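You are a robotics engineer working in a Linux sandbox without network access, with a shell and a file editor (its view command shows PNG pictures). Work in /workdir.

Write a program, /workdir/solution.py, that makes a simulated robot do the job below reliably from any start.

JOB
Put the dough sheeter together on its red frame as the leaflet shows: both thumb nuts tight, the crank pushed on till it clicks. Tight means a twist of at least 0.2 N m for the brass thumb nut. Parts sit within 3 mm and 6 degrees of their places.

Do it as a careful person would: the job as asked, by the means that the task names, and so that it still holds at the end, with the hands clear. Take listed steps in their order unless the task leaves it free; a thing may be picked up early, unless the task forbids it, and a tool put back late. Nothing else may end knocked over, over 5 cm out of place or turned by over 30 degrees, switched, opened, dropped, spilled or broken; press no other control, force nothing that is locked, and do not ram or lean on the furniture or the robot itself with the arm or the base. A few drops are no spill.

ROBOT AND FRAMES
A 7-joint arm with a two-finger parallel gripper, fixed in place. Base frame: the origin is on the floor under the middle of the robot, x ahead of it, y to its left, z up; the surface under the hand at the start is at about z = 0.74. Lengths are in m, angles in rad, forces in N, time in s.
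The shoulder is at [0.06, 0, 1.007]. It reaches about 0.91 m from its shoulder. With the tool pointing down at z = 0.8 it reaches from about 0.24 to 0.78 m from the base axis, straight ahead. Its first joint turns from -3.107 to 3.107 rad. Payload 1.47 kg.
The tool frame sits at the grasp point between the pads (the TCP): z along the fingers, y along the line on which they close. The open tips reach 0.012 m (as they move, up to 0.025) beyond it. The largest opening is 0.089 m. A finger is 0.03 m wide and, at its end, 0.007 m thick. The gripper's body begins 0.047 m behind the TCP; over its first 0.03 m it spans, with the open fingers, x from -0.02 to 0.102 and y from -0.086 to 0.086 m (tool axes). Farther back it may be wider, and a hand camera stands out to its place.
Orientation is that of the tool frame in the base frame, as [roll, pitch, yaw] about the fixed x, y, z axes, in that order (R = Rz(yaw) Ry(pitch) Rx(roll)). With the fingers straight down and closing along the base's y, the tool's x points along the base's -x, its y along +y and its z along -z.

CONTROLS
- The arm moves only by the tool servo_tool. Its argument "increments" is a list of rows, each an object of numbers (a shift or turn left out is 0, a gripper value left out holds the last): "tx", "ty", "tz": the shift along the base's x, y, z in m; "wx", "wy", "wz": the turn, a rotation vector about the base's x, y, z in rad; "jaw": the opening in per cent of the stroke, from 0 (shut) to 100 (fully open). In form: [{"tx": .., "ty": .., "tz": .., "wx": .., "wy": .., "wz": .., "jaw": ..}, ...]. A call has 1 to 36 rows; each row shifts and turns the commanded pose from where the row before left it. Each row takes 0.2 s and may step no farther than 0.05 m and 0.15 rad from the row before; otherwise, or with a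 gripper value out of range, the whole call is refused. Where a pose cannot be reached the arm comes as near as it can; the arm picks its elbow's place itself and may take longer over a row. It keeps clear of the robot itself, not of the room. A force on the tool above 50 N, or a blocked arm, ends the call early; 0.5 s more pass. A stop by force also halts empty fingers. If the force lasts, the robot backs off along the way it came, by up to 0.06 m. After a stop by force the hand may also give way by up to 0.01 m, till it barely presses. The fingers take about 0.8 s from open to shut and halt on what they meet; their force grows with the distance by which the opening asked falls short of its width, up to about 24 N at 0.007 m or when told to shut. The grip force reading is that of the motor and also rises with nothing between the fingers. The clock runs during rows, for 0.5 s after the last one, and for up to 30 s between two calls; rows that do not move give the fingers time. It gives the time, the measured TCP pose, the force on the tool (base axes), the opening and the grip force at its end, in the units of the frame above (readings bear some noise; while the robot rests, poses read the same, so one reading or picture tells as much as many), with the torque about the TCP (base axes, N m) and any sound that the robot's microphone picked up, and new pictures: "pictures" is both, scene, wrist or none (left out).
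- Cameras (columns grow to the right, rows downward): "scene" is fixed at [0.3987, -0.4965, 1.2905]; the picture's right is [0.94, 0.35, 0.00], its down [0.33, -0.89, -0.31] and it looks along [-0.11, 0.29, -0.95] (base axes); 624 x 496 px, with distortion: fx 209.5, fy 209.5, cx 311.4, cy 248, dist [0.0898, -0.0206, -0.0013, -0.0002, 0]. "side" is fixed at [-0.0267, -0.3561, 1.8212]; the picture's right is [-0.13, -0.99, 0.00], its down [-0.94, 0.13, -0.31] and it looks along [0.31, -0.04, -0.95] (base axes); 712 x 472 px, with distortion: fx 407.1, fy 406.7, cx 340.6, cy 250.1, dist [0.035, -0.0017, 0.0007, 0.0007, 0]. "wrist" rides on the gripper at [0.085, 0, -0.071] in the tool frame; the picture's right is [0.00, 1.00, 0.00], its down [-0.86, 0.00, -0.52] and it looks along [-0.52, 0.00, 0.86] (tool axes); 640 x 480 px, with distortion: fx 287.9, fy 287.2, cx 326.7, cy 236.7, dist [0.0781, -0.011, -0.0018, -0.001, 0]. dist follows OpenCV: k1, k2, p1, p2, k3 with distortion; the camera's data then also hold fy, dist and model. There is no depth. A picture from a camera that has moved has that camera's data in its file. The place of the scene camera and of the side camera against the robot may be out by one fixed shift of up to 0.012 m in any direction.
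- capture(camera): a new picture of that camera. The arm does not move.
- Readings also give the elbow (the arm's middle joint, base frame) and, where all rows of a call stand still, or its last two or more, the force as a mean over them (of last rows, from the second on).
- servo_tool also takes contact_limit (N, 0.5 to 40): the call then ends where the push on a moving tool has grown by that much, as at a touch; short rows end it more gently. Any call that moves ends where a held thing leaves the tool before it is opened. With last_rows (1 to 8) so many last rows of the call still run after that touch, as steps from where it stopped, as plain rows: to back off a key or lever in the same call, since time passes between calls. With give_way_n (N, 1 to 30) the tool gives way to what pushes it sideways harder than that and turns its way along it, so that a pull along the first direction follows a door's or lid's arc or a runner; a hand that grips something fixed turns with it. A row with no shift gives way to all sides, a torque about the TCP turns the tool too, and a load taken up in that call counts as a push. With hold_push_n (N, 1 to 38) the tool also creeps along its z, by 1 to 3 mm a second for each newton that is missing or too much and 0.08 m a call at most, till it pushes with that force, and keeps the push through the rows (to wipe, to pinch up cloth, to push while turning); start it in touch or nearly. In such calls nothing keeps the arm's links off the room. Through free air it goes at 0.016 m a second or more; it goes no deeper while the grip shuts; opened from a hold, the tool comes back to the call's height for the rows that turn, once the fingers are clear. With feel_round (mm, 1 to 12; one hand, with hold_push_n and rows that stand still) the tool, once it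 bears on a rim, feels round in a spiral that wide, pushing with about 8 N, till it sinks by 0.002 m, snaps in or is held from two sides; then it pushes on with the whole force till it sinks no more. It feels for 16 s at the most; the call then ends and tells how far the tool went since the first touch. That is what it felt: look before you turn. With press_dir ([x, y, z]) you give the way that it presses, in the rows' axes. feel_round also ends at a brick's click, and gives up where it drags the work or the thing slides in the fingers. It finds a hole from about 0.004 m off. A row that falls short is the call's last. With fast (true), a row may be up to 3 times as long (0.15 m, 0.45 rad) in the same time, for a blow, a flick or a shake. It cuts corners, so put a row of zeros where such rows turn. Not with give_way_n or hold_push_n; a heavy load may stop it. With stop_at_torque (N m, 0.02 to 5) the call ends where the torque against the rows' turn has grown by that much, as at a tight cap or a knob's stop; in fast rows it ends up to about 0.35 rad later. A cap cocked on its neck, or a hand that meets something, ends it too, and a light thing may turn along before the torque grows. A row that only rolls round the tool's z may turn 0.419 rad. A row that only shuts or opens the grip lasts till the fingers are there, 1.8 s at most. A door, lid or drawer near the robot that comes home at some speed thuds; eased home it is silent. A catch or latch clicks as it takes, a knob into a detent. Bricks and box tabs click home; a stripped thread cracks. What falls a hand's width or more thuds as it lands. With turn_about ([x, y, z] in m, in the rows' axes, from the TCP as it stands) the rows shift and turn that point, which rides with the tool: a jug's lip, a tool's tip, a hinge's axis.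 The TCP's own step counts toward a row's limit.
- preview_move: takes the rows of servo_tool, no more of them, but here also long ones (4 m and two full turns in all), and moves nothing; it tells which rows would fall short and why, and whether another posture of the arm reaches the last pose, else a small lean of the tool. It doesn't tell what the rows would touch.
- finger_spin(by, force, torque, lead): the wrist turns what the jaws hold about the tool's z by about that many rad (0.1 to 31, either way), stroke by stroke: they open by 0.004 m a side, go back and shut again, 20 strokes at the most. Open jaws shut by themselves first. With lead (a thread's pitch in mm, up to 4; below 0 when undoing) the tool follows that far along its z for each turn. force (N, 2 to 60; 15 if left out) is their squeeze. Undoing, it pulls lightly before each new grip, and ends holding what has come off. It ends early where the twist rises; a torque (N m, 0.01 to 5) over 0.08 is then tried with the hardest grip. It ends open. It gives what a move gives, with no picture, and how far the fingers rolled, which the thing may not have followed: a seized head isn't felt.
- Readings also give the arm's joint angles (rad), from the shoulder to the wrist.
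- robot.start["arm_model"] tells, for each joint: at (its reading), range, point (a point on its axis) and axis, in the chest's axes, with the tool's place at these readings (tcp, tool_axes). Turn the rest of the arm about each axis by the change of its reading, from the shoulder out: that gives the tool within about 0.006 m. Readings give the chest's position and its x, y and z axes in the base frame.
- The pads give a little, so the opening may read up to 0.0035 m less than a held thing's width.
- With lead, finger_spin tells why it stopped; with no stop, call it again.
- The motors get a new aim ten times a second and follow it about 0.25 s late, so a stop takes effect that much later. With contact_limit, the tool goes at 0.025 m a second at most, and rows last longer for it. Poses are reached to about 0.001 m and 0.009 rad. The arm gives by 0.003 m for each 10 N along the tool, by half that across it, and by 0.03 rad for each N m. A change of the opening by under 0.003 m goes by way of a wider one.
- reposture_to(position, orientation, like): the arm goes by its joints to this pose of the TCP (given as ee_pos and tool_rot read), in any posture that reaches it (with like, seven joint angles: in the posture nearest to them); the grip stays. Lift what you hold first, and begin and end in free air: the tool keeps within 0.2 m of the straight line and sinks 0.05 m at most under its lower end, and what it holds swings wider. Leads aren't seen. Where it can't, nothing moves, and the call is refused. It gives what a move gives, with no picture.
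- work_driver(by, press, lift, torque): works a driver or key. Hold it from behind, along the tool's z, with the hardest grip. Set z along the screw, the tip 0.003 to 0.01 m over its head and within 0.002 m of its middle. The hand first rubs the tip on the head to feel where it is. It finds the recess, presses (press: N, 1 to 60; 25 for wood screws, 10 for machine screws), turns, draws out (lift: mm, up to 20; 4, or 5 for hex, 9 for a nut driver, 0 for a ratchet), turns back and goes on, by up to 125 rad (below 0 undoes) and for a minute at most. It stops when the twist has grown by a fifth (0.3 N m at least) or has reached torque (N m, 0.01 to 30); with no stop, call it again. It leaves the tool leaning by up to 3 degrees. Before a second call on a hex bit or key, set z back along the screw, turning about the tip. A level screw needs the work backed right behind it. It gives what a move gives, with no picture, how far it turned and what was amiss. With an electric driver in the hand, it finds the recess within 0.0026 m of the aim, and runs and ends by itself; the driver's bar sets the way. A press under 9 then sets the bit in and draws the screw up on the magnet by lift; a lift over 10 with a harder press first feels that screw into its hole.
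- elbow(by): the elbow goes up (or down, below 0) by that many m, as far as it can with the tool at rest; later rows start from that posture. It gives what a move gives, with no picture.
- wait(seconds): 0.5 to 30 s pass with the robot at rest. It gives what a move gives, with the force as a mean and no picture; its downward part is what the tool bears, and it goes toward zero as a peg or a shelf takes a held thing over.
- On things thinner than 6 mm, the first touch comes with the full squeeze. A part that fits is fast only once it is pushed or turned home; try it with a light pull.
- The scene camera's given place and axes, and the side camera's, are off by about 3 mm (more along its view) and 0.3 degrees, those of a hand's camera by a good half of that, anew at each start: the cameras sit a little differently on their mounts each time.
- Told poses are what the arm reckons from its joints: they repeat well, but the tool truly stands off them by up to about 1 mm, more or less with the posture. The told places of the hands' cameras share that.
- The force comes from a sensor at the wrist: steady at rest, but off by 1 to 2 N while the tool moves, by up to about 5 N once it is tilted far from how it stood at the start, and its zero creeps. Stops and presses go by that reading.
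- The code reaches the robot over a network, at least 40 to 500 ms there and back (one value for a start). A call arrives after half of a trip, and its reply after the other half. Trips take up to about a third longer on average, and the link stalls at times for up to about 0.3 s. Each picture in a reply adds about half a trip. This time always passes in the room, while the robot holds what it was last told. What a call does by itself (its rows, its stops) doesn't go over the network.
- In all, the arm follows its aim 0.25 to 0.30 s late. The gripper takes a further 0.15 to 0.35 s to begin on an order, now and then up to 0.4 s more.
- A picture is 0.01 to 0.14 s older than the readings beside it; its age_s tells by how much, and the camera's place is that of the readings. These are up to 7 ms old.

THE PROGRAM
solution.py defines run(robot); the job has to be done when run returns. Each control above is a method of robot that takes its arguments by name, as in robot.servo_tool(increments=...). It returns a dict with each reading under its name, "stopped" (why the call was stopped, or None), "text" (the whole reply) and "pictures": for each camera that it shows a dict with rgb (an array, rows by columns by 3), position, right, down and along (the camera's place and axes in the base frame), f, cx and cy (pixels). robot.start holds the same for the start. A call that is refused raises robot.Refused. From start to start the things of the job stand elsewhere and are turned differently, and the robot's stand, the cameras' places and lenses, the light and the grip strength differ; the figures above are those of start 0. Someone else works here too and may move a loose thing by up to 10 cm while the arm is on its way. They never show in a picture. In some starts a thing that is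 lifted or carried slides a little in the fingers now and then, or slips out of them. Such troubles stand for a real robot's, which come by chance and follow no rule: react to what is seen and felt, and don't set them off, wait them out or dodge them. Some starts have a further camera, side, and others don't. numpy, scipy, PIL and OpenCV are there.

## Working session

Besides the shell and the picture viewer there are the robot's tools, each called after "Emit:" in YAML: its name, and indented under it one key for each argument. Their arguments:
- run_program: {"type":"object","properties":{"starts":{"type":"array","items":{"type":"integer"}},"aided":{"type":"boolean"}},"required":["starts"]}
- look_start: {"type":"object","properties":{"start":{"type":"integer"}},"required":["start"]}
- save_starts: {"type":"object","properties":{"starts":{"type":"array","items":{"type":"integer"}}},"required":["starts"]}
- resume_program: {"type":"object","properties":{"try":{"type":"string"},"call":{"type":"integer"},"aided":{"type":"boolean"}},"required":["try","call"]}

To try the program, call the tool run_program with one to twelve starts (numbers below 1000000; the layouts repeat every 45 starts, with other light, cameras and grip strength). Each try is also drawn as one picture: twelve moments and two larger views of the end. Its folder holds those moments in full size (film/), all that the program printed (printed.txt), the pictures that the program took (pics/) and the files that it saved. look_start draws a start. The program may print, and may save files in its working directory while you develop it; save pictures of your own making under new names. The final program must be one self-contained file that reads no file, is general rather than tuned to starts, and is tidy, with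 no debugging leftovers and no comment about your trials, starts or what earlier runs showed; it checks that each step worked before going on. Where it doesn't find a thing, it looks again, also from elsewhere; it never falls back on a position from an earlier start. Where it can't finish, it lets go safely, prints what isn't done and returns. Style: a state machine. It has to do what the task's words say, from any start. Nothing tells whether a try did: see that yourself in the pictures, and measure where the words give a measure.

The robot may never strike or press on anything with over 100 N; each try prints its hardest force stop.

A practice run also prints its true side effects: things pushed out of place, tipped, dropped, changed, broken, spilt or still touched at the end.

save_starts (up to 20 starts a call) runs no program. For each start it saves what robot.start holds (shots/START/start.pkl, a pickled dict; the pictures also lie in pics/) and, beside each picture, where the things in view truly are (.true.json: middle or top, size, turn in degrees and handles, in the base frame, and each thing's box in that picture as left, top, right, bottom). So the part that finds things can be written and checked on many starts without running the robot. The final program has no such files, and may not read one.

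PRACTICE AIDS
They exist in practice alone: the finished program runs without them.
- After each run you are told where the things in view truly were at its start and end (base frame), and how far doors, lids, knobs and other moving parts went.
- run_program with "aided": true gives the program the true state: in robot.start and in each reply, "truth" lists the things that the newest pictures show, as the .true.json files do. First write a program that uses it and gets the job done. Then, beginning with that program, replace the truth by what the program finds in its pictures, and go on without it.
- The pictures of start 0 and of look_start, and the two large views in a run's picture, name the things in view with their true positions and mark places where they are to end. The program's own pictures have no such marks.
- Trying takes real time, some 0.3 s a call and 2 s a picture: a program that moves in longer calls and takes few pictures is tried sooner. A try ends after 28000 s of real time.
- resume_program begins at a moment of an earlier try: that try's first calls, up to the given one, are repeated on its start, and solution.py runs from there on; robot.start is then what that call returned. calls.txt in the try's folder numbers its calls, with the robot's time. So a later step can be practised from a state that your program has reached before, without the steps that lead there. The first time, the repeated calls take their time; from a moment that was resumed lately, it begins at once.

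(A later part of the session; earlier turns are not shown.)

```bash
cd /workdir && cat src/e_scene.py src/f_arm.py
```

```text
# ---------------------------------------------------------------- the things on the table

STRAIGHT, ACROSS, HALF_TURN = np.eye(4), rot_z(np.pi / 2), rot_z(np.pi)
UPSIDE_DOWN, ON_SIDE, ON_END = rot_x(np.pi), rot_x(np.pi / 2), rot_y(np.pi / 2)


class Kind:
    """What a sort of thing looks like, and how it lies: as laid out (usual), or after a fall (tumbled)."""

    def __init__(self, name, solids, tint, spacing=2.0, period=np.pi, turns=(STRAIGHT,), tumbles=(), raised=0.0):
        self.name, self.shape, self.tint, self.period = name, Shape(solids, spacing), tint, period
        self.usual = [shift(z=raised) @ self.lying(turn) for turn in turns]
        self.tumbled = [self.lying(turn) for turn in (*turns, *tumbles)]

    def lying(self, turn):
        """The pose, so turned, that lies on the table with its middle over the origin."""
        corners = apply(turn, self.shape.corners)
        low, high = corners.min(axis=0), corners.max(axis=0)
        return shift(*(-(low + high)[:2] / 2), TABLE_Z - low[2]) @ turn

    def span_of_yaws(self, lying):
        """How far the thing, lying so, can be turned before it looks the same again."""
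        return max(0.0, self.period - 0.01) if abs(lying[2, 2]) > 0.99 else 2 * np.pi


FRAME = Kind("frame", frame_solids(), "red")
LEAFLET = Kind("leaflet", leaflet_solids(), "any", 5, 2 * np.pi)
REST = Kind("roller rest", rest_solids(), "brown")
TIN = Kind("tin", [rod(2, (0, 0), [(0, 90), (110, 90)], 48)], "green", 5, 0.0)
TRAY = Kind("crumb tray", tray_solids(), "yellow", tumbles=(UPSIDE_DOWN, ON_SIDE, ON_END))
WHITE = Kind("white block", block_solids(20, False), "any", 1, turns=(STRAIGHT, UPSIDE_DOWN), tumbles=(ON_SIDE, ON_END))
BLUE = Kind("blue block", block_solids(31.5, True), "blue", 1, tumbles=(ON_SIDE, ON_END))
DRIVE = Kind("long drive roller", roller_solids(True), "any", period=2 * np.pi, raised=0.0077)
IDLER = Kind("short roller", roller_solids(False), "any", raised=0.0077)
FEED = Kind("feed table", table_solids(), "any", tumbles=(UPSIDE_DOWN, ON_SIDE, ON_END))
BRIDGE = Kind("top bridge", bridge_solids(), "red", tumbles=(UPSIDE_DOWN, rot_x(2.4)))
NUT = Kind("thumb nut", nut_solids(), "yellow", 1, 0.0, tumbles=(UPSIDE_DOWN, ON_SIDE))
CRANK = Kind("crank", crank_solids(), "any", 1.5, 2 * np.pi, tumbles=(ON_SIDE, inv(ON_SIDE), ON_END))
DRIVE_END = Shape([rod(0, (0, 0), [(90, 5), (99.6, 5)], 24), roller_solids(True)[-1]], 1)


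class Thing:
    """A thing's pose in the base frame and, once it is fitted, its seat on the frame."""

    def __init__(self, kind, place):
        self.kind, self.shape, self.pose = kind, kind.shape, place
        self.seat = None

    @property
    def middle(self):
        return apply(self.pose, self.shape.middle)


class Scene:
    """What is known to stand where, and the search for it in pictures."""

    def __init__(self, views):
        self.things, self.log = [], []
        self.chroma = np.median(np.vstack([v.chroma[(blur(v.steepness, 3) < 4) & v.clear][::20] for v in views]), axis=0)
        self.top, self.bare = np.zeros((2, *MAP_SIZE[::-1]), np.uint8)
        self.map_table(views)

    def merged(self, views, images, z):
        """The mean of the views' images on the table's map."""
        seen = sum(view.from_above(view.clear, z) for view in views)
        return sum(view.from_above(image, z) for view, image in zip(views, images)) / np.maximum(seen, 1)

    def map_table(self, views):
        """Adds the wide stretches of bare surface to the known table top."""
        bare = self.merged(views, [view.tint("bare", self.chroma) for view in views], TABLE_Z) > 0.6
        bare = cv2.morphologyEx(bare.astype(np.uint8), cv2.MORPH_OPEN, disc(5))
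        _, labels, stats, _ = cv2.connectedComponentsWithStats(bare, connectivity=4)
        wide = np.isin(labels, 1 + np.flatnonzero(stats[1:, 4] * MAP_CELL ** 2 > 0.02))
        self.bare[wide] = 1
        if wide.any():
            cv2.fillConvexPoly(self.top, cv2.convexHull(cv2.findNonZero(self.top | wide)), 1)

    def mark_taken(self, spot):
        cv2.circle(self.bare, ((spot[:2] - MAP_CORNER) / MAP_CELL).astype(int).tolist(), 15, 0, -1)

    def blockers(self, thing=None, middle=None):
        """The other things near enough to hide some of this one."""
        middle = thing.middle if middle is None else middle
        return [(t.shape, t.pose) for t in self.things
                if t is not thing and np.linalg.norm(t.middle - middle) < t.shape.radius + 0.18]

    def seeds(self, kind, views, level, most):
        """Spots where the kind's colour gathers and no known thing accounts for it."""
        images = []
        for view in views:
            image = view.tint(kind.tint, self.chroma)
            for thing in self.things:
                mask = view.silhouette(thing.shape, thing.pose, 4)
                if thing.kind.tint not in ("any", kind.tint):
                    mask &= cv2.dilate(view.tint(thing.kind.tint, self.chroma), disc(2)) + view.dark > 0.2
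                    mask |= view.silhouette(thing.shape, thing.pose, 4) & ~view.silhouette(thing.shape, thing.pose)
                image[mask] = 0
            images.append(image)
        width = np.sort(kind.shape.high - kind.shape.low)[1:].mean() / 3.5
        cue = self.merged(views, images, level)
        cue = (blur(cue * self.top, width / MAP_CELL) - 0.8 * blur(cue, 2.5 * width / MAP_CELL)) * self.top
        rows, columns = np.nonzero((cue == cv2.dilate(cue, disc(3))) & (cue > 0.08))
        order = np.argsort(-cue[rows, columns])[:most]
        return MAP_CORNER + np.c_[columns[order], rows[order]] * MAP_CELL

    def rating(self, kind, T, views, blockers):
        """How well the pictures bear out such a thing at T: about 0 by chance, up to 0.9."""
        total, shown = 0.0, 0.3
        for view in views:
            edges, share, _ = view.support(kind.shape, T, blockers)
            pixels = view.pixels(apply(T, kind.shape.inner))
            pixels = pixels[view.at(view.clear, pixels)]
            colour = view.at(view.tint(kind.tint, self.chroma), pixels).mean() - 0.5 if len(pixels) else 0.0
            total, shown = total + share * (edges + 0.4 * colour), shown + share
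        return total / shown

    def match(self, kind, spot, views, lyings, span=None, yaws=None):
        """The best (rating, pose) for a further thing of this kind round a spot of the table."""
        shape, middle = kind.shape, np.r_[spot[:2], TABLE_Z + 0.02]
        views = [view for view in views if view.covers(middle, shape.radius)]
        views = sorted(views, key=lambda view: np.linalg.norm(view.pixels(middle) - view.centre))[:3]
        step = float(np.clip(shape.radius / 25, 0.0015, 0.006))
        given = yaws is not None
        if not given:
            yaws = np.linspace(0, 2 * np.pi, 2 * round(np.pi * shape.radius / step / 1.7), endpoint=False)
        tints = [view.tint(kind.tint, self.chroma) for view in views]
        blockers = self.blockers(middle=middle)
        results = [(-np.inf, -1.0, np.eye(4))]
        for lying in lyings:
            grid = grid_of(span or 0.005 + 0.4 * shape.radius, step)
            for other, place in blockers:
                centres = grid + apply(shift(*spot[:2]) @ lying, shape.middle)
                grid = grid[other.depth(apply(inv(place), centres)) < 0]
            if not views or len(grid) == 0:
                continue
            starts = [shift(*spot[:2]) @ rot_z(yaw) @ lying for yaw in yaws if yaw <= kind.span_of_yaws(lying) or given]
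            for _, T in scan(shape, starts, views, grid, step, tints)[:3]:
                reach = max(2.0, step * views[0].focal[0] / np.linalg.norm(views[0].eye - middle))
                T = fit(shape, T, views, level_freedom(T), blockers, (reach, reach, 2, 1.5, 1.5))
                supports = [view.support(shape, T, blockers) for view in views]
                results.append((sum(s.rating * s.amount for s in supports), self.rating(kind, T, views, blockers), T))
        top = max(rating for _, rating, _ in results)
        return max((item for item in results if item[1] > top - 0.15), key=lambda item: item[0])[1:]

    def search(self, kind, count, views, lyings=None, least=0.28):
        """Adds up to count further things of this kind, and gives them."""
        lyings = lyings or kind.usual
        level = apply(lyings[0], kind.shape.inner)[:, 2].mean()
        found, tried, spare, reach = [], {}, 3, 0.4
        while len(found) < count:
            for spot in self.seeds(kind, views, level, count + spare):
                if all(np.linalg.norm(spot - other) > 0.006 for other in tried):
                    tried[tuple(spot)] = self.match(kind, spot, views, lyings, 0.005 + reach * kind.shape.radius)
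            good = {spot: rating for spot, (rating, T) in tried.items() if rating > least and self.has_room(kind, T)}
            if spare < 10 and max(good.values(), default=0) < 0.4:
                spare, reach, tried = 10, 0.8, {spot: tried[spot] for spot in good}
            elif good:
                self.log.append((kind, sorted(good.values())[::-1]))
                found.append(self.add(kind, tried.pop(max(good, key=good.get))[1]))
            else:
                break
        return found

    def has_room(self, kind, T):
        """Whether such a thing at T would stand clear of the known ones."""
        return not any(gap(kind.shape, T, thing.shape, thing.pose) < -0.005 or thing.kind is kind
                       and np.linalg.norm(apply(T, kind.shape.middle) - thing.middle) < 0.015 for thing in self.things)

    def levels(self, spot):
        """The heights over the table of the surfaces at a spot on which something could lie."""
        heights = np.arange(0.0005, 0.17, 0.001)
        points = np.c_[np.tile(spot[:2], (len(heights), 1)), TABLE_Z + heights]
        solid = np.any([t.shape.depth(apply(inv(t.pose), points)) > -0.0005 for t in self.things], axis=0)
        return [heights[n] - 0.0005 for n in range(len(heights) - 15)
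                if (n == 0 or solid[n - 1]) and not solid[n:n + 15].any()]

    def search_fallen(self, kind, views, near):
        """The best (rating, pose) for a thing that lies anyhow, on the table or on other things."""
        def tries(spots):
            for spot in spots:
                lyings = [shift(z=level) @ lying for level in self.levels(spot) for lying in kind.tumbled]
                T = self.match(kind, spot, views, lyings)[1]
                blockers = self.blockers(middle=apply(T, kind.shape.middle))
                loose = fit(kind.shape, T, views, spread(0.005, 0.2), blockers, (5, 4, 3, 3, 2, 2, 1.5, 1.5))
                for place, doubt in ((T, 0.0), (loose, 0.04)):
                    if self.has_room(kind, place) and lowest(kind.shape, place) > TABLE_Z - 0.003:
                        yield self.rating(kind, place, views, blockers) - doubt, place

        level = TABLE_Z + min(kind.shape.high - kind.shape.low) / 2
        spots = np.vstack([self.seeds(kind, views, level + lift, 5) for lift in (0.0, 0.012)])
        spots = [spot for n, spot in enumerate(spots) if all(np.linalg.norm(spot - other) > 0.008 for other in spots[:n])]
        best = max(tries(spots), key=lambda item: item[0], default=(0.0, None))
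        if best[0] < 0.35:
            spots = near[:2] + grid_of(0.09, 0.008 + 0.55 * kind.shape.radius)[:, :2]
            best = max([best, *tries(spots)], key=lambda item: item[0])
        return best

    def add(self, kind, place):
        self.things.append(Thing(kind, place))
        return self.things[-1]

    def loose(self, kind):
        return [thing for thing in self.things if thing.kind is kind and thing.seat is None]

    def find_parts(self, views):
        """Adds what is still unknown of the things laid out; tells whether all parts are known."""
        counts = {TIN: 1, BRIDGE: 1, TRAY: 1, BLUE: 2, NUT: 2, DRIVE: 1, IDLER: 1, REST: 1, FEED: 2, CRANK: 1, WHITE: 4}
        for kind, count in counts.items():
            if kind is DRIVE:
                self.find_rollers([roller for roller in (DRIVE, IDLER) if not self.loose(roller)], views)
            elif kind is not IDLER:
                self.search(kind, count - len(self.loose(kind)), views, least=0.15 if kind in (TIN, REST) else 0.3)
        return all(len(self.loose(kind)) >= count for kind, count in counts.items() if kind not in (TIN, REST))

    def find_leaflet(self, views, beyond):
        """The leaflet stands somewhere beyond this point, seen from the robot."""
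        results = []
        for bearing in heading(beyond) + np.radians([-30, -15, 0, 15, 30]):
            spot = beyond[:2] + 0.25 * np.array([np.cos(bearing), np.sin(bearing)])
            results.append(self.match(LEAFLET, spot, views, LEAFLET.usual, 0.12,
                                      bearing + np.radians(np.arange(-7, 8, 1.75))))
        rating, T = max(results, key=lambda item: item[0])
        self.log.append((LEAFLET, [rating]))
        if rating > 0.3:
            self.add(LEAFLET, T)

    def find_rollers(self, wanted, views, lyings=None):
        """Finds rollers by their bodies, then tells the long one by its end."""
        rollers = self.search(IDLER, len(wanted), views, lyings, 0.2)
        options = []
        for roller, turn in itertools.product(rollers, (np.eye(4), HALF_TURN)):
            T = roller.pose @ turn
            marks = np.array([view.support(DRIVE_END, T, [(IDLER.shape, T)] + self.blockers(roller)) for view in views])
            options.append((marks[:, 0] @ marks[:, 1] / (marks[:, 1].sum() + 0.3), roller, T))
        self.log.append((DRIVE, sorted(o[0] for o in options)[::-1]))
        if DRIVE in wanted and options:
            rating, roller, T = max(options, key=lambda item: item[0])
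            if rating > 0 or len(rollers) == len(wanted):
                self.things.remove(roller)
                self.add(DRIVE, T)


# ---------------------------------------------------------------- the arm

FULL_OPENING = 0.089
DOWN = rot_x(np.pi)


class Trouble(Exception):
    """A step did not go as planned."""


def jaw(opening):
    return float(np.clip(100 * opening / FULL_OPENING, 0, 100))


class Kinematics:
    """The arm's chain, for many postures at once."""

    def __init__(self, start):
        model = start["arm_model"]
        chest = pose(start["chest position"])
        chest[:3, :3] = np.array(start["chest axes"]).T
        self.zero = np.array(model["at"])
        self.points = apply(chest, model["point"])
        self.axes = np.array([chest[:3, :3] @ unit(a) for a in model["axis"]])
        self.tool = pose(model["tcp"])
        self.tool[:3, :3] = Rotation.from_matrix(np.array(model["tool_axes"]).T).as_matrix()
        self.tool = chest @ self.tool
        self.shoulder = self.points[0]
        self.limits = np.array(model["range"]) + [0.12, -0.12]
        self.limits[3, 0] = 0.72

    def forward(self, q):
        """The tool's poses, and each joint's place and axis."""
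        T = np.tile(np.eye(4), (len(q), 1, 1))
        link = T.copy()
        points, axes = [], []
        for j in range(7):
            points.append(T[:, :3, :3] @ self.points[j] + T[:, :3, 3])
            axes.append(T[:, :3, :3] @ self.axes[j])
            link[:, :3, :3] = Rotation.from_rotvec(np.outer(q[:, j] - self.zero[j], self.axes[j])).as_matrix()
            link[:, :3, 3] = self.points[j] - link[:, :3, :3] @ self.points[j]
            T = T @ link
        return T @ self.tool, np.stack(points, axis=1), np.stack(axes, axis=1)

    def natural(self, targets):
        """A first guess with the elbow up."""
        wrist = targets[:, :3, 3] - 0.25 * targets[:, :3, 2] - self.shoulder
        bearing = np.arctan2(wrist[:, 1], wrist[:, 0])
        side = np.c_[-np.sin(bearing), np.cos(bearing), 0 * bearing]
        q = np.tile([0, 0.3, 0, 1.7, 0, 1.1, 0], (len(targets), 1))
        q[:, 0] = bearing
        q[:, 6] = np.arctan2(-np.sum(targets[:, :3, 0] * side, axis=1), -np.sum(targets[:, :3, 1] * side, axis=1))
        return q

    def solve(self, targets, seeds=None):
        """Joint angles for each pose, and whether they reach it."""
        targets = np.array(targets)
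        q = self.natural(targets) if seeds is None else np.array(seeds, float)
        ease = np.array([1, 1, 0.15, 1, 1, 1, 1])
        for _ in range(30):
            T, points, axes = self.forward(q)
            turn = Rotation.from_matrix(targets[:, :3, :3] @ T[:, :3, :3].transpose(0, 2, 1)).as_rotvec()
            error = np.c_[targets[:, :3, 3] - T[:, :3, 3], 0.3 * turn]
            reached = np.linalg.norm(error, axis=1) < 5e-4
            if reached.all():
                break
            J = np.concatenate([np.cross(axes, T[:, None, :3, 3] - points), 0.3 * axes], axis=2) * ease[:, None]
            square = J.transpose(0, 2, 1) @ J + 1e-4 * np.eye(6)
            step = (J @ np.linalg.solve(square, error[..., None]))[..., 0] * ease
            step *= 0.4 / np.maximum(0.4, np.abs(step).max(axis=1, keepdims=True))
            q = np.clip(q + step, self.limits[:, 0], self.limits[:, 1])
        return q, reached


class Arm:
    """Moves the tool, and keeps the last readings."""

    def __init__(self, robot):
        self.robot = robot
        self.chain = Kinematics(robot.start)
        self.reply = robot.start
        self.camera_error = np.eye(4)

    @property
    def tool(self):
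        T = pose(self.reply["ee_pos"])
        T[:3, :3] = Rotation.from_euler("xyz", self.reply["tool_rot"]).as_matrix()
        return T

    @property
    def joints(self):
        return np.array(self.reply["joint angles"])

    @property
    def opening(self):
        return self.reply["gripper_width"]

    def heard(self, *sounds):
        return any(sound in line for sound in sounds for line in self.reply["text"].splitlines()
                   if line.startswith("heard"))

    def send(self, rows, **options):
        """Runs rows; tells why they were stopped, or None."""
        self.reply = self.robot.servo_tool(increments=rows, **options)
        return self.reply["stopped"]

    def follow(self, poses, step=0.045, opening=None, still=0, picture=False, **options):
        """Goes through the poses in straight lines, with rows of up to step; tells why it was stopped, or None."""
        rows, last = [], self.tool
        for target, length in zip(poses, np.broadcast_to(step, len(poses))):
            offset, turn = target[:3, 3] - last[:3, 3], rotvec_of(target @ inv(last))
            count = int(np.ceil(max(np.linalg.norm(offset) / length, np.linalg.norm(turn) / 0.145, 1e-6)))
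            row = dict(zip(("tx", "ty", "tz", "wx", "wy", "wz"), (np.r_[offset, turn] / count).tolist()))
            rows += [dict(row) for _ in range(count)]
            last = target
        rows += [{"tx": 0.0} for _ in range(still)]
        if opening is not None:
            rows[0]["jaw"] = jaw(opening)
        for first in range(0, len(rows), 36):
            shoot = picture and first + 36 >= len(rows)
            stopped = self.send(rows[first:first + 36], pictures="wrist" if shoot else "none", **options)
            if stopped:
                return stopped
        return None

    def set_opening(self, opening):
        self.send([{"jaw": jaw(opening)}])

    def spin(self, **options):
        """Turns what is between the fingers; tells why that was stopped, or None."""
        self.reply = self.robot.finger_spin(**options)
        return self.reply["stopped"]

    def rise_to(self, height, step=0.02):
        self.follow([moved(self.tool, max(0.0, height - self.tool[2, 3]) * UP)], step=step)

    def raise_elbow(self):
        """Brings the elbow back up where it has sagged sideways."""
        elbows = self.chain.forward(np.array([self.chain.solve([self.tool])[0][0], self.joints]))[1][:, 3]
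        if np.linalg.norm(elbows[0] - elbows[1]) > 0.05:
            try:
                self.reply = self.robot.elbow(by=0.3)
            except self.robot.Refused:
                pass

    def reposture(self, target):
        """Goes by the joints into the elbow-up posture; false where the arm finds no way."""
        try:
            self.reply = self.robot.reposture_to(
                position=target[:3, 3].tolist(), like=self.chain.solve([target])[0][0].tolist(),
                orientation=Rotation.from_matrix(target[:3, :3]).as_euler("xyz").tolist())
        except self.robot.Refused:
            return False
        return not self.reply["stopped"]

    def straighten(self):
        """Goes back into the elbow-up posture, high over the table, if the wrist has swung out of it."""
        if np.abs(self.chain.solve([self.tool])[0][0] - self.joints)[4:].max() > 1.2:
            self.rise_to(TABLE_Z + 0.36)
            self.reposture(shift(*self.chain.shoulder[:2]) @ rot_z(heading(self.tool[:3, 3])) @ shift(0.42, 0, 1.1) @ DOWN)

    def view(self):
        """The hand camera's picture from the present pose."""
        if "wrist" not in self.reply["pictures"]:
            self.follow([], still=1, picture=True)
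        return View(self.reply["pictures"]["wrist"], self.camera_error, self.tool, self.opening)
```

```bash
cd /workdir && cat src/g_plan.py
```

```text
# ---------------------------------------------------------------- grasps and ways

Grasp = collections.namedtuple("Grasp", "pose width cost")
Goal = collections.namedtuple("Goal", "pose cost seat", defaults=(0.0, None))
Reach = collections.namedtuple("Reach", "cost tool goal opening")
Plan = collections.namedtuple("Plan", "cost grasp pick place")

MOST_TILT = np.radians(66)


def pinches(centre, turn, width, bites, slides=(0,), cost=0.0):
    """Grasps that close along the turned y at centre, from all round that line; lengths in mm.

    The tips reach past the centre by a bite. Earlier bites and short slides are preferred.
    """
    line = shift(*np.multiply(centre, MM)) @ turn
    return [Grasp(line @ shift(slide * MM) @ rot_y(tilt) @ DOWN @ side @ shift(z=bite * MM - fingertip(width * MM)),
                  width * MM, cost + 0.3 * rank + (slide / 25) ** 2)
            for rank, bite in enumerate(bites) for slide in slides for side in (np.eye(4), HALF_TURN)
            for tilt in np.radians(np.arange(-180, 180, 10))]


GRASPS = {
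    TRAY: pinches((0, 0, 9), STRAIGHT, 34.7, (5.5,), (0, -15, 15, -28, 28)),
    WHITE: pinches((0, 0, 10), ACROSS, 21.1, (6, 3, 0, -2), (0, -6, 6, -15, 15)),
    BLUE: pinches((0, 0, 15.75), ACROSS, 21.1, (3, -1, -4), (0, -6, 6)),
    DRIVE: pinches((2, 0, 0), STRAIGHT, 30, (10,), (0, -12, 12)),
    IDLER: pinches((0, 0, 0), STRAIGHT, 30, (10,), (0, -12, 12)),
    FEED: pinches((63.5, 0, 74), ACROSS, 3, (6,), (0, -6, 6)) + pinches((0, 0, 58), STRAIGHT, 53, (7,)),
    BRIDGE: pinches((0, 0, 19), STRAIGHT, 18, (8,), (0, -10, 10)),
    NUT: pinches((0, 0, 11), STRAIGHT, 25.7, (7,)),
    CRANK: pinches((18, 0, 21), STRAIGHT, 22, (7,)),
}
REGRASPS = {
    TRAY: pinches((40, 0, 9), STRAIGHT, 34.7, (6,)) + pinches((-40, 0, 9), STRAIGHT, 34.7, (6,))
    + pinches((40, 0, 9), ON_SIDE, 17.9, (8,)) + pinches((-40, 0, 9), ON_SIDE, 17.9, (8,)),
    WHITE: pinches((0, 0, 10), STRAIGHT, 33.8, (3, 0)) + pinches((0, 0, 10), ON_SIDE, 19.8, (3, 0)),
    BLUE: pinches((0, 0, 15.75), STRAIGHT, 33.8, (3, 0)) + pinches((0, 0, 15.75), ON_SIDE, 31.3, (3, 0)),
    FEED: pinches((63.5, 15, 68), ACROSS, 3, (4,)) + pinches((63.5, -15, 68), ACROSS, 3, (4,))
    + pinches((63.5, 0, 22), ACROSS, 3, (4,)) + pinches((45, 0, 58), STRAIGHT, 53, (7,)),
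    BRIDGE: pinches((0, 0, 4), STRAIGHT, 63.8, (3,), cost=0.5) + pinches((0, 0, 19), ACROSS, 68, (6, 0)),
    NUT: pinches((0, 0, 8), ON_SIDE, 16.1, (4, 0)),
    CRANK: pinches((40.2, 0, 46), STRAIGHT, 18, (6,)) + pinches((40.2, 0, 46), ACROSS, 18, (5, 2))
    + pinches((20, 0, 12.7), ACROSS, 61, (4,)),
}
ROLLS = [rot_x(a) for a in np.radians([0, -12, 12, -25, 25])]
LOOK_ALIKES = {
    TRAY: [STRAIGHT, HALF_TURN], WHITE: [STRAIGHT, HALF_TURN], FEED: [STRAIGHT, HALF_TURN],
    BLUE: [flip @ turn for flip in (STRAIGHT, shift(z=0.0315) @ UPSIDE_DOWN) for turn in (STRAIGHT, HALF_TURN)],
    BRIDGE: [STRAIGHT, HALF_TURN], CRANK: [STRAIGHT], DRIVE: ROLLS,
    IDLER: ROLLS + [HALF_TURN @ roll for roll in ROLLS], NUT: [rot_z(a) for a in np.arange(12) * np.pi / 6],
}


def tilt_of(tool):
    return np.arccos(np.clip(-tool[..., 2, 2], -1, 1))


def way_out(thing, goal):
    """The direction from which a thing goes to its goal."""
    return goal.pose[:3, 2] if thing.kind is CRANK and goal.seat is not None else UP


class Planner:
    """Chooses grasps and ways that the arm reaches and that keep the hand clear."""

    def __init__(self, chain, scene):
        self.chain, self.scene = chain, scene
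        self.spurned = []
        self.column = Shape([rod(2, (0, 0), [(0, 85), (400, 85)], 12), box((-200, 100), (-130, 130), (-40, 10))], 10)
        self.column_pose = shift(*chain.shoulder[:2], TABLE_Z)

    def obstacles(self, but=None):
        return [(t.shape, t.pose) for t in self.scene.things if t is not but] + [(self.column, self.column_pose)]

    def posture_costs(self, tools):
        """How awkward each tool pose is for the arm; endless where it is out of reach."""
        tools = np.array(tools)
        raised = tools.copy()
        raised[:, 2, 3] += 0.03
        q, reached = self.chain.solve(np.concatenate([tools, raised]))
        q, reached = q[:len(tools)], reached[:len(tools)] & reached[len(tools):]
        wrist = tools[:, :3, 3] - 0.25 * tools[:, :3, 2] - self.chain.shoulder
        near = np.linalg.norm(wrist[:, :2], axis=1)
        cost = (3 * tilt_of(tools) ** 2 + 0.6 * (q[:, 6] / 2) ** 4 + ramp(-q[:, 3], -0.95, -0.72)
                + 2 * ramp(-near, -0.24, -0.16) + 0.5 * (q[:, 4] / 1.5) ** 2 + 2 * ramp(-q[:, 5], -0.7, -0.35))
        return np.where(reached & (np.abs(q[:, 6]) < 2.7) & (near > 0.16) & (q[:, 5] > 0.35), cost, np.inf)

    def crowding(self, tools, opening, obstacles, least, slack=0.0):
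        """A cost for how near the hand comes to things at these poses; endless where it would touch."""
        cost = 0.0
        for shape, needed, wanted, floor in ((fingers_at(opening), least, 0.005, 0.0025),
                                             (HAND_BODY, 0.004, 0.016, 0.012)):
            room = wanted
            for tool in tools:
                if lowest(shape, tool) < TABLE_Z + floor - slack:
                    return np.inf
                for other, place in obstacles:
                    room = min(room, gap(shape, tool, other, place, wanted))
                    if room < needed - slack:
                        return np.inf
            cost += 1.5 * ((wanted - room) / (wanted - needed)) ** 2
        return cost

    def pick_cost(self, tool, grasp, obstacles):
        """The cost of coming down round the part, and the opening for that."""
        way = [moved(tool, height * UP) for height in (0, 0.015, 0.04, 0.08)]
        return min((self.crowding(way, grasp.width + spare, obstacles, 0.0015) + cost, grasp.width + spare)
                   for spare, cost in ((0.016, 0), (0.008, 0.7)))

    def place_cost(self, thing, tool, goal, grasp, obstacles, slack=0.0):
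        """The cost of letting go and drawing back, and the opening for that."""
        way = [moved(tool, length * way_out(thing, goal)) for length in (0, 0.015, 0.04)]
        return min((self.crowding(way, grasp.width + spare, obstacles, 0.0005, slack) + cost, grasp.width + spare)
                   for spare, cost in ((0.014, 0), (0.008, 0.3), (0.004, 0.8)))

    def reaches(self, grasps, goals):
        """For each grasp, the (cost, tool, goal) that the arm reaches with the part at a goal, cheapest first."""
        options = [(n, goal.pose @ grasp.pose, goal) for n, grasp in enumerate(grasps) for goal in goals]
        options = [(n, tool, goal) for n, tool, goal in options if tilt_of(tool) < MOST_TILT]
        table = [[] for _ in grasps]
        for (n, tool, goal), cost in zip(options, self.posture_costs([o[1] for o in options]) if options else []):
            if np.isfinite(cost):
                table[n].append((cost + goal.cost, tool, goal))
        return [sorted(row, key=lambda item: item[0]) for row in table]

    def cheapest(self, row, judge, budget):
        best = Reach(budget, None, None, None)
        for cost, tool, goal in row:
            if cost < best.cost:
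                extra, opening = judge(tool, goal)
                if cost + extra < best.cost:
                    best = Reach(cost + extra, tool, goal, opening)
        return best

    def placing(self, thing, grasp, goals, slack=0.0, others=None):
        """The best reach to one of the goals with the thing held so, or None."""
        others = others or self.obstacles(thing)
        row = self.reaches([grasp], goals)[0]
        place = self.cheapest(row, lambda tool, goal: self.place_cost(thing, tool, goal, grasp, others, slack), np.inf)
        return place if place.goal else None

    def transfer(self, thing, start, goals, budget=np.inf):
        """The best plan to take the thing from the pose start to one of the goals, or None."""
        kind, others = thing.kind, self.obstacles(thing)
        grasps = GRASPS[kind] + (REGRASPS.get(kind, []) if goals[0].seat is None else [])
        picks = self.reaches(grasps, [Goal(start @ turn) for turn in LOOK_ALIKES[kind]])
        usable = [n for n, row in enumerate(picks) if row]
        places = dict(zip(usable, self.reaches([grasps[n] for n in usable], goals)))
        floors = {n: grasps[n].cost + picks[n][0][0] + places[n][0][0] for n in usable if places[n]}
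        best = None
        for n in sorted(floors, key=floors.get):
            grasp = grasps[n]
            if floors[n] >= budget:
                break
            cost = grasp.cost + sum(1.5 for other in self.spurned if other is grasp)
            pick = self.cheapest(picks[n], lambda tool, goal: self.pick_cost(
                tool, grasp, others + [(thing.shape, goal.pose)]), budget - cost - places[n][0][0])
            if pick.goal is None:
                continue
            place = self.cheapest(places[n], lambda tool, goal: self.place_cost(thing, tool, goal, grasp, others),
                                  budget - cost - pick.cost)
            if place.goal:
                budget = cost + pick.cost + place.cost
                best = Plan(budget, grasp, pick, place)
        return best

    def free_spots(self, thing):
        """Spots of the table in easy reach, those with the most room round them first."""
        inland = cv2.distanceTransform(self.scene.top, cv2.DIST_L2, 5) * MAP_CELL
        bare = cv2.distanceTransform(self.scene.bare, cv2.DIST_L2, 5) * MAP_CELL
        rows, columns = np.nonzero((np.minimum(inland - 0.04, bare - 0.005) > thing.shape.radius)[::6, ::6])
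        spots = np.c_[MAP_CORNER + np.c_[columns, rows] * 6 * MAP_CELL, np.full(len(rows), TABLE_Z + 0.01)]
        away = np.linalg.norm((spots - self.chain.shoulder)[:, :2], axis=1)
        room = np.min([np.linalg.norm((spots[:, None] - apply(t.pose, t.shape.probes[::3]))[..., :2], axis=2).min(axis=1)
                       for t in self.scene.things if t is not thing], axis=0) - thing.shape.radius
        merit = np.minimum(room, 0.1) - 0.3 * np.abs(away - 0.47) - 0.05 * np.linalg.norm(spots - thing.middle, axis=1)
        chosen = []
        for n in np.argsort(-merit):
            if room[n] > 0.015 and all(np.linalg.norm(spots[n] - other) > 0.09 for other in chosen):
                chosen.append(spots[n])
        return chosen[:4]

    def stages(self, kind, spot, turns=(STRAIGHT,)):
        """Goals for setting a thing down at a spot."""
        return [Goal(shift(*spot[:2]) @ rot_z(yaw) @ lying @ turn, 0.0 if lying is kind.tumbled[0] else 1.0)
                for lying in kind.tumbled for turn in turns
                for yaw in np.arange(0, kind.span_of_yaws(lying) + 0.001, np.pi / 4)]

    def staging(self, thing, goals):
        """A plan to set the thing down where it is fewer moves from a goal, or None."""
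        kind = thing.kind
        for most_moves in (1, 3):
            for spot in self.free_spots(thing):
                waiting, onward = self.stages(kind, spot), goals
                for _ in range(most_moves):
                    plans = [self.transfer(thing, stage.pose, onward) for stage in waiting]
                    onward = [Goal(stage.pose @ turn, stage.cost + plan.cost)
                              for stage, plan in zip(waiting, plans) if plan for turn in LOOK_ALIKES[kind]]
                    waiting = [stage for stage, plan in zip(waiting, plans) if not plan]
                    if not onward:
                        break
                    plan = self.transfer(thing, thing.pose, onward)
                    if plan:
                        return plan
        return None

    def clear(self, tools, shapes, obstacles, room):
        """Whether the shapes (each with its pose in tool axes) keep this room at all the tool poses."""
        return all(lowest(shape, tool @ held) > TABLE_Z + room
                   and all(gap(shape, tool @ held, other, place, room) >= room for other, place in obstacles)
                   for tool in tools for shape, held in shapes)

    def route(self, start, target, shapes, obstacles):
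        """Poses from start up, across and to a point above the target, clear of all things; or None."""
        for rise, pull in ((0, 0), (0.03, 0), (0.06, 0), (0.1, 0), (0.14, 0), (0.06, 0.15), (0.12, 0.15),
                           (0.18, 0), (0.18, 0.15), (0.24, 0.2)):
            top = max(start[2, 3], target[2, 3])
            level = min(start[2, 3], target[2, 3]) + rise
            ends = [moved(T, max(0, level - T[2, 3]) * UP) if rise < 0.1 else
                    moved(T, (max(level, top) - T[2, 3]) * UP) for T in (start, target)]
            inner = [moved(T, pull * unit((self.chain.shoulder - T[:3, 3]) * [1, 1, 0])) for T in ends
                     if pull and np.linalg.norm((self.chain.shoulder - T[:3, 3])[:2]) > 0.33 + pull]
            postures = self.chain.solve([ends[0]] + inner + [ends[1]])[0]
            path = [postures[:1]]
            for a, b in zip(postures, postures[1:]):
                tools = self.chain.forward(np.linspace(a, b, 30))[0]
                length = np.linalg.norm(np.diff(tools[:, :3, 3], axis=0), axis=1).sum()
                turn = sum(np.linalg.norm(rotvec_of(inv(p) @ q)) for p, q in zip(tools, tools[1:]))
                path.append(np.linspace(a, b, 2 + int(max(length / 0.037, turn / 0.13)))[1:])
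            tools = list(self.chain.forward(np.vstack(path))[0])
            if self.clear(tools[len(tools) // 2:] + tools[:len(tools) // 2], shapes, obstacles, 0.018):
                return tools
        return None
```

```bash
cd /workdir && sed -n 1,330p src/h_job.py
```

```text
# ---------------------------------------------------------------- the job

MOST_SETBACKS = 9
CLEAR_HEIGHT = TABLE_Z + 0.19
THREAD_PITCH_MM = 1.0
NUT_TORQUE = 0.35
NUT_TO_TOOL = 0.0287


Missing = collections.namedtuple("Missing", "kind near fallen")


class Step:
    """A step of the leaflet: a kind of part, its seats in frame axes, and how far out of a seat it meets a rim."""

    def __init__(self, kind, seats, entry):
        self.kind, self.seats, self.entry = kind, list(seats), entry


def on_both_sides(seat):
    return [seat, HALF_TURN @ seat]


def leaflet_steps():
    return [Step(TRAY, [shift(z=0.0118)], 0.0066),
            Step(WHITE, on_both_sides(shift(0.08, 0, 0.0438)), 0.0722),
            Step(DRIVE, [shift(z=0.0633)], 0.009),
            Step(BLUE, on_both_sides(shift(0.08, 0, 0.0638)), 0.0522),
            Step(IDLER, [shift(z=0.0948)], 0.009),
            Step(WHITE, on_both_sides(shift(0.08, 0, 0.1153) @ UPSIDE_DOWN), 0.0207),
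            Step(FEED, on_both_sides(shift(0, 0.0501, 0.0118)), 0.0066),
            Step(BRIDGE, [shift(z=0.116)], 0.0236),
            Step(NUT, on_both_sides(shift(0.08, -0.023, 0.1238)), 0.0158),
            Step(CRANK, [shift(0.0996, 0, 0.0633) @ ON_END], 0.0158)]


class Job:
    """The state machine: each state is a method that gives the next state."""

    def __init__(self, robot):
        self.arm = Arm(robot)
        self.steps = leaflet_steps()
        self.scene = self.planner = self.frame = None
        self.part = self.plan = self.place = self.held = None
        self.setbacks = self.misfits = self.searches = 0
        self.missing = self.pending = self.round_nut = None
        self.frame_seen = False

    def run(self):
        state = self.survey
        while state:
            state = self.advance(state)

    def advance(self, state):
        try:
            return state()
        except (Trouble, self.arm.robot.Refused) as trouble:
            print(f"{self.step.kind.name}, {state.__name__}: {trouble}")
            self.setbacks += 1
            if state in (self.give_up, self.finish):
                return self.finish if state == self.give_up else None
            return self.recover if self.setbacks <= MOST_SETBACKS + 2 else self.give_up

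    @property
    def step(self):
        return self.steps[0]

    # ------------------------------------------------------------ moving and looking

    def lookout(self, bearing, distance, height, tilt, spin=0.0):
        """A tool pose so far from the shoulder, leaning out so that the camera looks down."""
        turned = shift(*self.arm.chain.shoulder[:2]) @ rot_z(bearing)
        return turned @ shift(distance, 0, height) @ rot_y(-tilt) @ rot_z(spin) @ DOWN

    def shapes(self, opening=0.0):
        """What moves with the tool, each with its pose in tool axes."""
        if self.held is None:
            return [(fingers_at(max(self.arm.opening, opening)), np.eye(4)), (HAND_BODY, np.eye(4))]
        return [(fingers_at(self.arm.opening), np.eye(4)), (HAND_BODY, np.eye(4)), (self.part.shape, self.held)]

    def obstacles(self):
        return self.planner.obstacles(None if self.held is None else self.part)

    def travel(self, target, opening=None, picture=False):
        """Goes clear of all things to a point straight above the target, or to the target itself."""
        path = self.planner.route(self.arm.tool, target, self.shapes(opening or 0.0), self.obstacles())
        if path is None:
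            raise Trouble("no clear way for the hand")
        self.move(path, opening=opening, still=1, picture=picture)
        self.arm.raise_elbow()

    def move(self, poses, **options):
        """A move that nothing should stop."""
        stopped = self.arm.follow(poses, **options)
        if stopped:
            raise Trouble(stopped)
        miss = twist_of(inv(poses[-1]) @ self.arm.tool)
        if np.linalg.norm(miss[:3]) > 0.008 or np.linalg.norm(miss[3:]) > 0.06:
            raise Trouble("the arm fell short")

    def look_from(self, target, opening=None):
        self.travel(target, opening, picture=True)
        return self.arm.view()

    def look_round(self, spot, height=0.95):
        """Pictures of a spot of the table from three sides."""
        offset = (spot - self.arm.chain.shoulder)[:2]
        distance = np.clip(np.linalg.norm(offset), 0.3, 0.62)
        spins = np.array([1.9, 0.0, -1.9]) * (1 if self.arm.joints[6] < 0 else -1)
        views = []
        for spin in spins:
            for tilt, rise in ((0.0, 0.0), (0.0, 0.06), (0.2, 0.12)):
                target = self.lookout(heading(offset), distance, height + rise, tilt, spin)
                if self.planner.clear([target], self.shapes(FULL_OPENING), self.obstacles(), 0.02):
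                    views.append(self.look_from(target, FULL_OPENING if self.held is None else None))
                    break
        return views

    def sweep(self, turn=0.0):
        """Pictures of all that is in reach: a near row, then a far row on the way back."""
        arm, views = self.arm, []
        side = 1 if heading(arm.tool[:3, 3]) > 0 else -1
        row = [self.lookout(side * np.radians(bearing) + turn, 0.53, 1.1, 0.45) for bearing in (70, 42, 14, -14, -42, -70)]
        row += [self.lookout(side * np.radians(bearing) + turn, 0.7, 1.14, 0.8) for bearing in (-66, -33, 0, 33, 66)]
        arm.follow([moved(arm.tool, max(0, 1.1 - arm.tool[2, 3]) * UP)], opening=FULL_OPENING)
        arm.reposture(row[0])
        for target in row:
            arm.follow([target], still=1, picture=True)
            views.append(arm.view())
        arm.follow([self.lookout(heading(arm.tool[:3, 3]), 0.5, 1.1, 0.2)])
        return views

    def see_held(self, view):
        """Measures how the part sits in the fingers; it may have slid or turned between the pads."""
        shape, tool, start = self.part.shape, view.tool, view.tool @ self.held
        blockers = self.scene.blockers(self.part, apply(start, shape.middle))
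        pads = tool @ shift(z=0.018)
        ray = apply(inv(pads), view.eye)
        sight = pads @ rot_y(np.arctan2(ray[0], ray[2]))

        def settle(T, depth, turn, doubt):
            prior = spread((0.001, 0.0005, depth), (0.004, turn, 0.004), inv(sight) @ T)
            T = fit(shape, T, [view], prior, blockers, (4, 3, 2, 2, 1.5, 1.5))
            return view.support(shape, T, blockers).rating - doubt, T

        results = [settle(start, 0.00005, 0.001, 0.0)]
        if np.linalg.norm((inv(pads) @ results[0][1] @ inv(start) @ pads)[[0, 2], 3]) > 0.0015:
            results = []
        for slide, turn in ((0.008, 12), (0.012 + 0.6 * shape.radius, 60)):
            starts = [pads @ rot_y(angle) @ inv(pads) @ start for angle in np.radians(np.arange(-turn, turn + 1, 3))]
            found = scan(shape, starts, [view], grid_of(slide, 0.001, tool[:3, [0, 2]].T), 0.001, None, blockers)
            results += [settle(T, 0.002, 0.05, 0.07 + 0.0005 * turn) for T in [start] + [T for _, T in found[:3]]]
            rating, T = max(results, key=lambda item: item[0])
            if rating > 0.3:
                break
        self.note("held", rating, twist_of(inv(pads) @ T @ inv(start) @ pads) * 1000, np.array([r[0] for r in results]))
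        if rating < 0.12:
            raise Trouble("it does not show in the fingers")
        self.held = inv(tool) @ T
        self.part.pose = T

    def see_frame(self, views):
        """Measures the frame's pose afresh, as far as it shows."""
        shape, start, blockers = self.frame.shape, self.frame.pose, self.scene.blockers(self.frame)
        steady = fit(shape, start, views, spread((3e-4, 3e-4, 2e-4), (5e-4, 5e-4, 1e-3)), blockers, (4, 3, 2, 2, 1.5, 1.5))
        rating, _, amount = backing(shape, steady, views, blockers)
        self.note("frame", rating, amount, twist_of(inv(start) @ steady) * 1000)
        if amount < 40:
            return
        pushed = fit(shape, start, views, level_freedom(start), blockers, (12, 8, 6, 4, 3, 2, 1.5, 1.5))
        pushed_rating = backing(shape, pushed, views, blockers).rating
        if max(rating, pushed_rating) < 0.17:
            self.frame_seen = False
            raise Trouble("the frame does not show where it stood")
        self.set_frame(pushed if pushed_rating > rating + 0.07 else steady)

    def set_frame(self, place):
        """The fitted parts go with the frame."""
        self.frame.pose, self.frame_seen = place, True
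        for thing in self.scene.things:
            if thing.seat is not None:
                thing.pose = place @ thing.seat

    # ------------------------------------------------------------ where the held part is going

    def goals(self, seats):
        return [Goal(self.frame.pose @ seat @ turn, 0.0, seat @ turn)
                for seat in seats for turn in LOOK_ALIKES[self.step.kind]]

    def alike_goals(self, goal):
        if goal.seat is not None:
            return self.goals(self.step.seats)
        return [goal._replace(pose=goal.pose @ turn) for turn in LOOK_ALIKES[self.part.kind]]

    @property
    def goal(self):
        goal = self.place.goal
        return goal if goal.seat is None else goal._replace(pose=self.frame.pose @ goal.seat)

    @property
    def out(self):
        return way_out(self.part, self.goal)

    def target(self, height):
        """The tool's pose with the held part so far out of its goal."""
        return moved(self.goal.pose @ inv(self.held), height * self.out)

    def height(self):
        """How far the held part still is out of its goal."""
        return (self.arm.tool[:3, 3] - self.target(0)[:3, 3]) @ self.out

    def miss(self):
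        return twist_of(inv(self.goal.pose) @ self.arm.tool @ self.held) * 1000

    # ------------------------------------------------------------ states: finding and taking a part

    def survey(self):
        """Finds the frame, the parts and whatever else stands on the table."""
        self.searches += 1
        views = self.sweep(0.15 * (self.searches - 1))
        scene = self.scene = Scene(views)
        self.planner = Planner(self.arm.chain, scene)
        if not scene.search(FRAME, 1, views, least=0.2):
            if self.searches < 3:
                return self.survey
            print("the frame is nowhere to be seen")
            return self.finish
        self.frame = scene.things[0]
        scene.find_leaflet(views, self.frame.middle)
        close = self.look_round(self.frame.middle)
        views += close
        place, self.arm.camera_error = calibrate(FRAME.shape, self.frame.pose, views)
        self.set_frame(place)
        for turn in (0.25, -0.25, None):
            if scene.find_parts(views) or turn is None:
                break
            views += self.sweep(turn)
            scene.map_table(views)
        self.searches = 0
        return self.choose_crank_side

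    def choose_crank_side(self):
        """The frame is alike at both ends; the crank goes where the hand has more room."""
        crank, seat = Thing(CRANK, np.eye(4)), self.steps[-1].seats[0]
        staying = [(t.shape, t.pose) for t in self.scene.things if t.kind in (FRAME, LEAFLET, REST, TIN)]
        costs = []
        for turn in (STRAIGHT, HALF_TURN):
            goal = Goal(self.frame.pose @ turn @ seat, 0.0, seat)
            places = [self.planner.placing(crank, grasp, [goal], others=staying) for grasp in GRASPS[CRANK]
                      if tilt_of(grasp.pose) < np.radians(55)]
            costs.append(min([place.cost for place in places if place], default=np.inf))
        self.note("sides", np.array(costs))
        if costs[1] < costs[0]:
            self.frame.pose = self.frame.pose @ HALF_TURN
        return self.choose

    def choose(self):
        """Picks the next part and its grasp."""
        if self.setbacks > MOST_SETBACKS or not any(step.seats for step in self.steps):
            return self.finish
        if not self.step.seats:
            self.steps.pop(0)
            if self.step.kind is BRIDGE:
                return self.review
        parts = self.scene.loose(self.step.kind)
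        if self.part in parts:
            parts = [self.part]
        parts = [part for part in parts if part.pose[2, 2] * self.step.seats[0][2, 2] > 0] or parts
        if not parts:
            return self.find
        goals = self.goals(self.step.seats)
        self.plan = None
        for part in parts:
            plan = self.planner.transfer(part, part.pose, goals, self.plan.cost if self.plan else np.inf)
            if plan:
                self.part, self.plan = part, plan
        if not self.plan:
            plans = [(part, self.planner.staging(part, goals)) for part in parts]
            plans = [(part, plan) for part, plan in plans if plan]
            if not plans:
                raise Trouble("the hand finds no way to take it")
            self.part, self.plan = min(plans, key=lambda item: item[1].cost)
        return self.approach

    def review(self):
        """Looks the frame over before the bridge hides it."""
        self.see_frame(self.look_round(self.frame.middle, 0.97))
        return self.choose

    def lose(self, fallen):
        """Takes the present part off the list of known things, to be looked for."""
        self.scene.things.remove(self.part)
        self.missing = Missing(self.part.kind, self.part.middle, fallen)
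        self.part = self.held = self.pending = None

    def find(self):
        """Looks for a part round the spot where it was last, then over the whole table."""
        scene, self.searches = self.scene, self.searches + 1
        kind, near, fallen = self.missing or Missing(self.step.kind, None, False)
        if self.searches > 4:
            print(f"the {kind.name} is nowhere to be seen")
            return self.finish
        if near is not None and self.searches % 2:
            views = self.look_round(near, 0.92 + 0.02 * self.searches)
        else:
            views = self.sweep(0.2 * (-1) ** (self.searches // 2))
        scene.map_table(views)
        known = len(scene.things)
        if not fallen and kind in (DRIVE, IDLER):
            scene.find_rollers([kind], views)
        elif not fallen:
            scene.search(kind, 1, views, least=0.33)
        if len(scene.things) == known:
            rating, place = scene.search_fallen(kind, views, self.frame.middle if near is None else near)
            self.note("fallen", rating, place is not None and twist_of(place))
            if rating < (0.37 if self.searches < 3 else 0.33):
                return self.find
            scene.add(kind, place)
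        self.part, self.missing, self.searches = scene.things[-1], None, 0
        return self.choose

    def approach(self):
        """Looks at the part from just above its grasp."""
        part, pick = self.part, self.plan.pick
        top = apply(part.pose, part.shape.corners)[:, 2].max()
        hover = moved(pick.tool, (top + 0.035 - lowest(fingers_at(pick.opening), pick.tool)) * UP)
        self.travel(hover, pick.opening)
        self.move([hover], still=1, picture=True)
```

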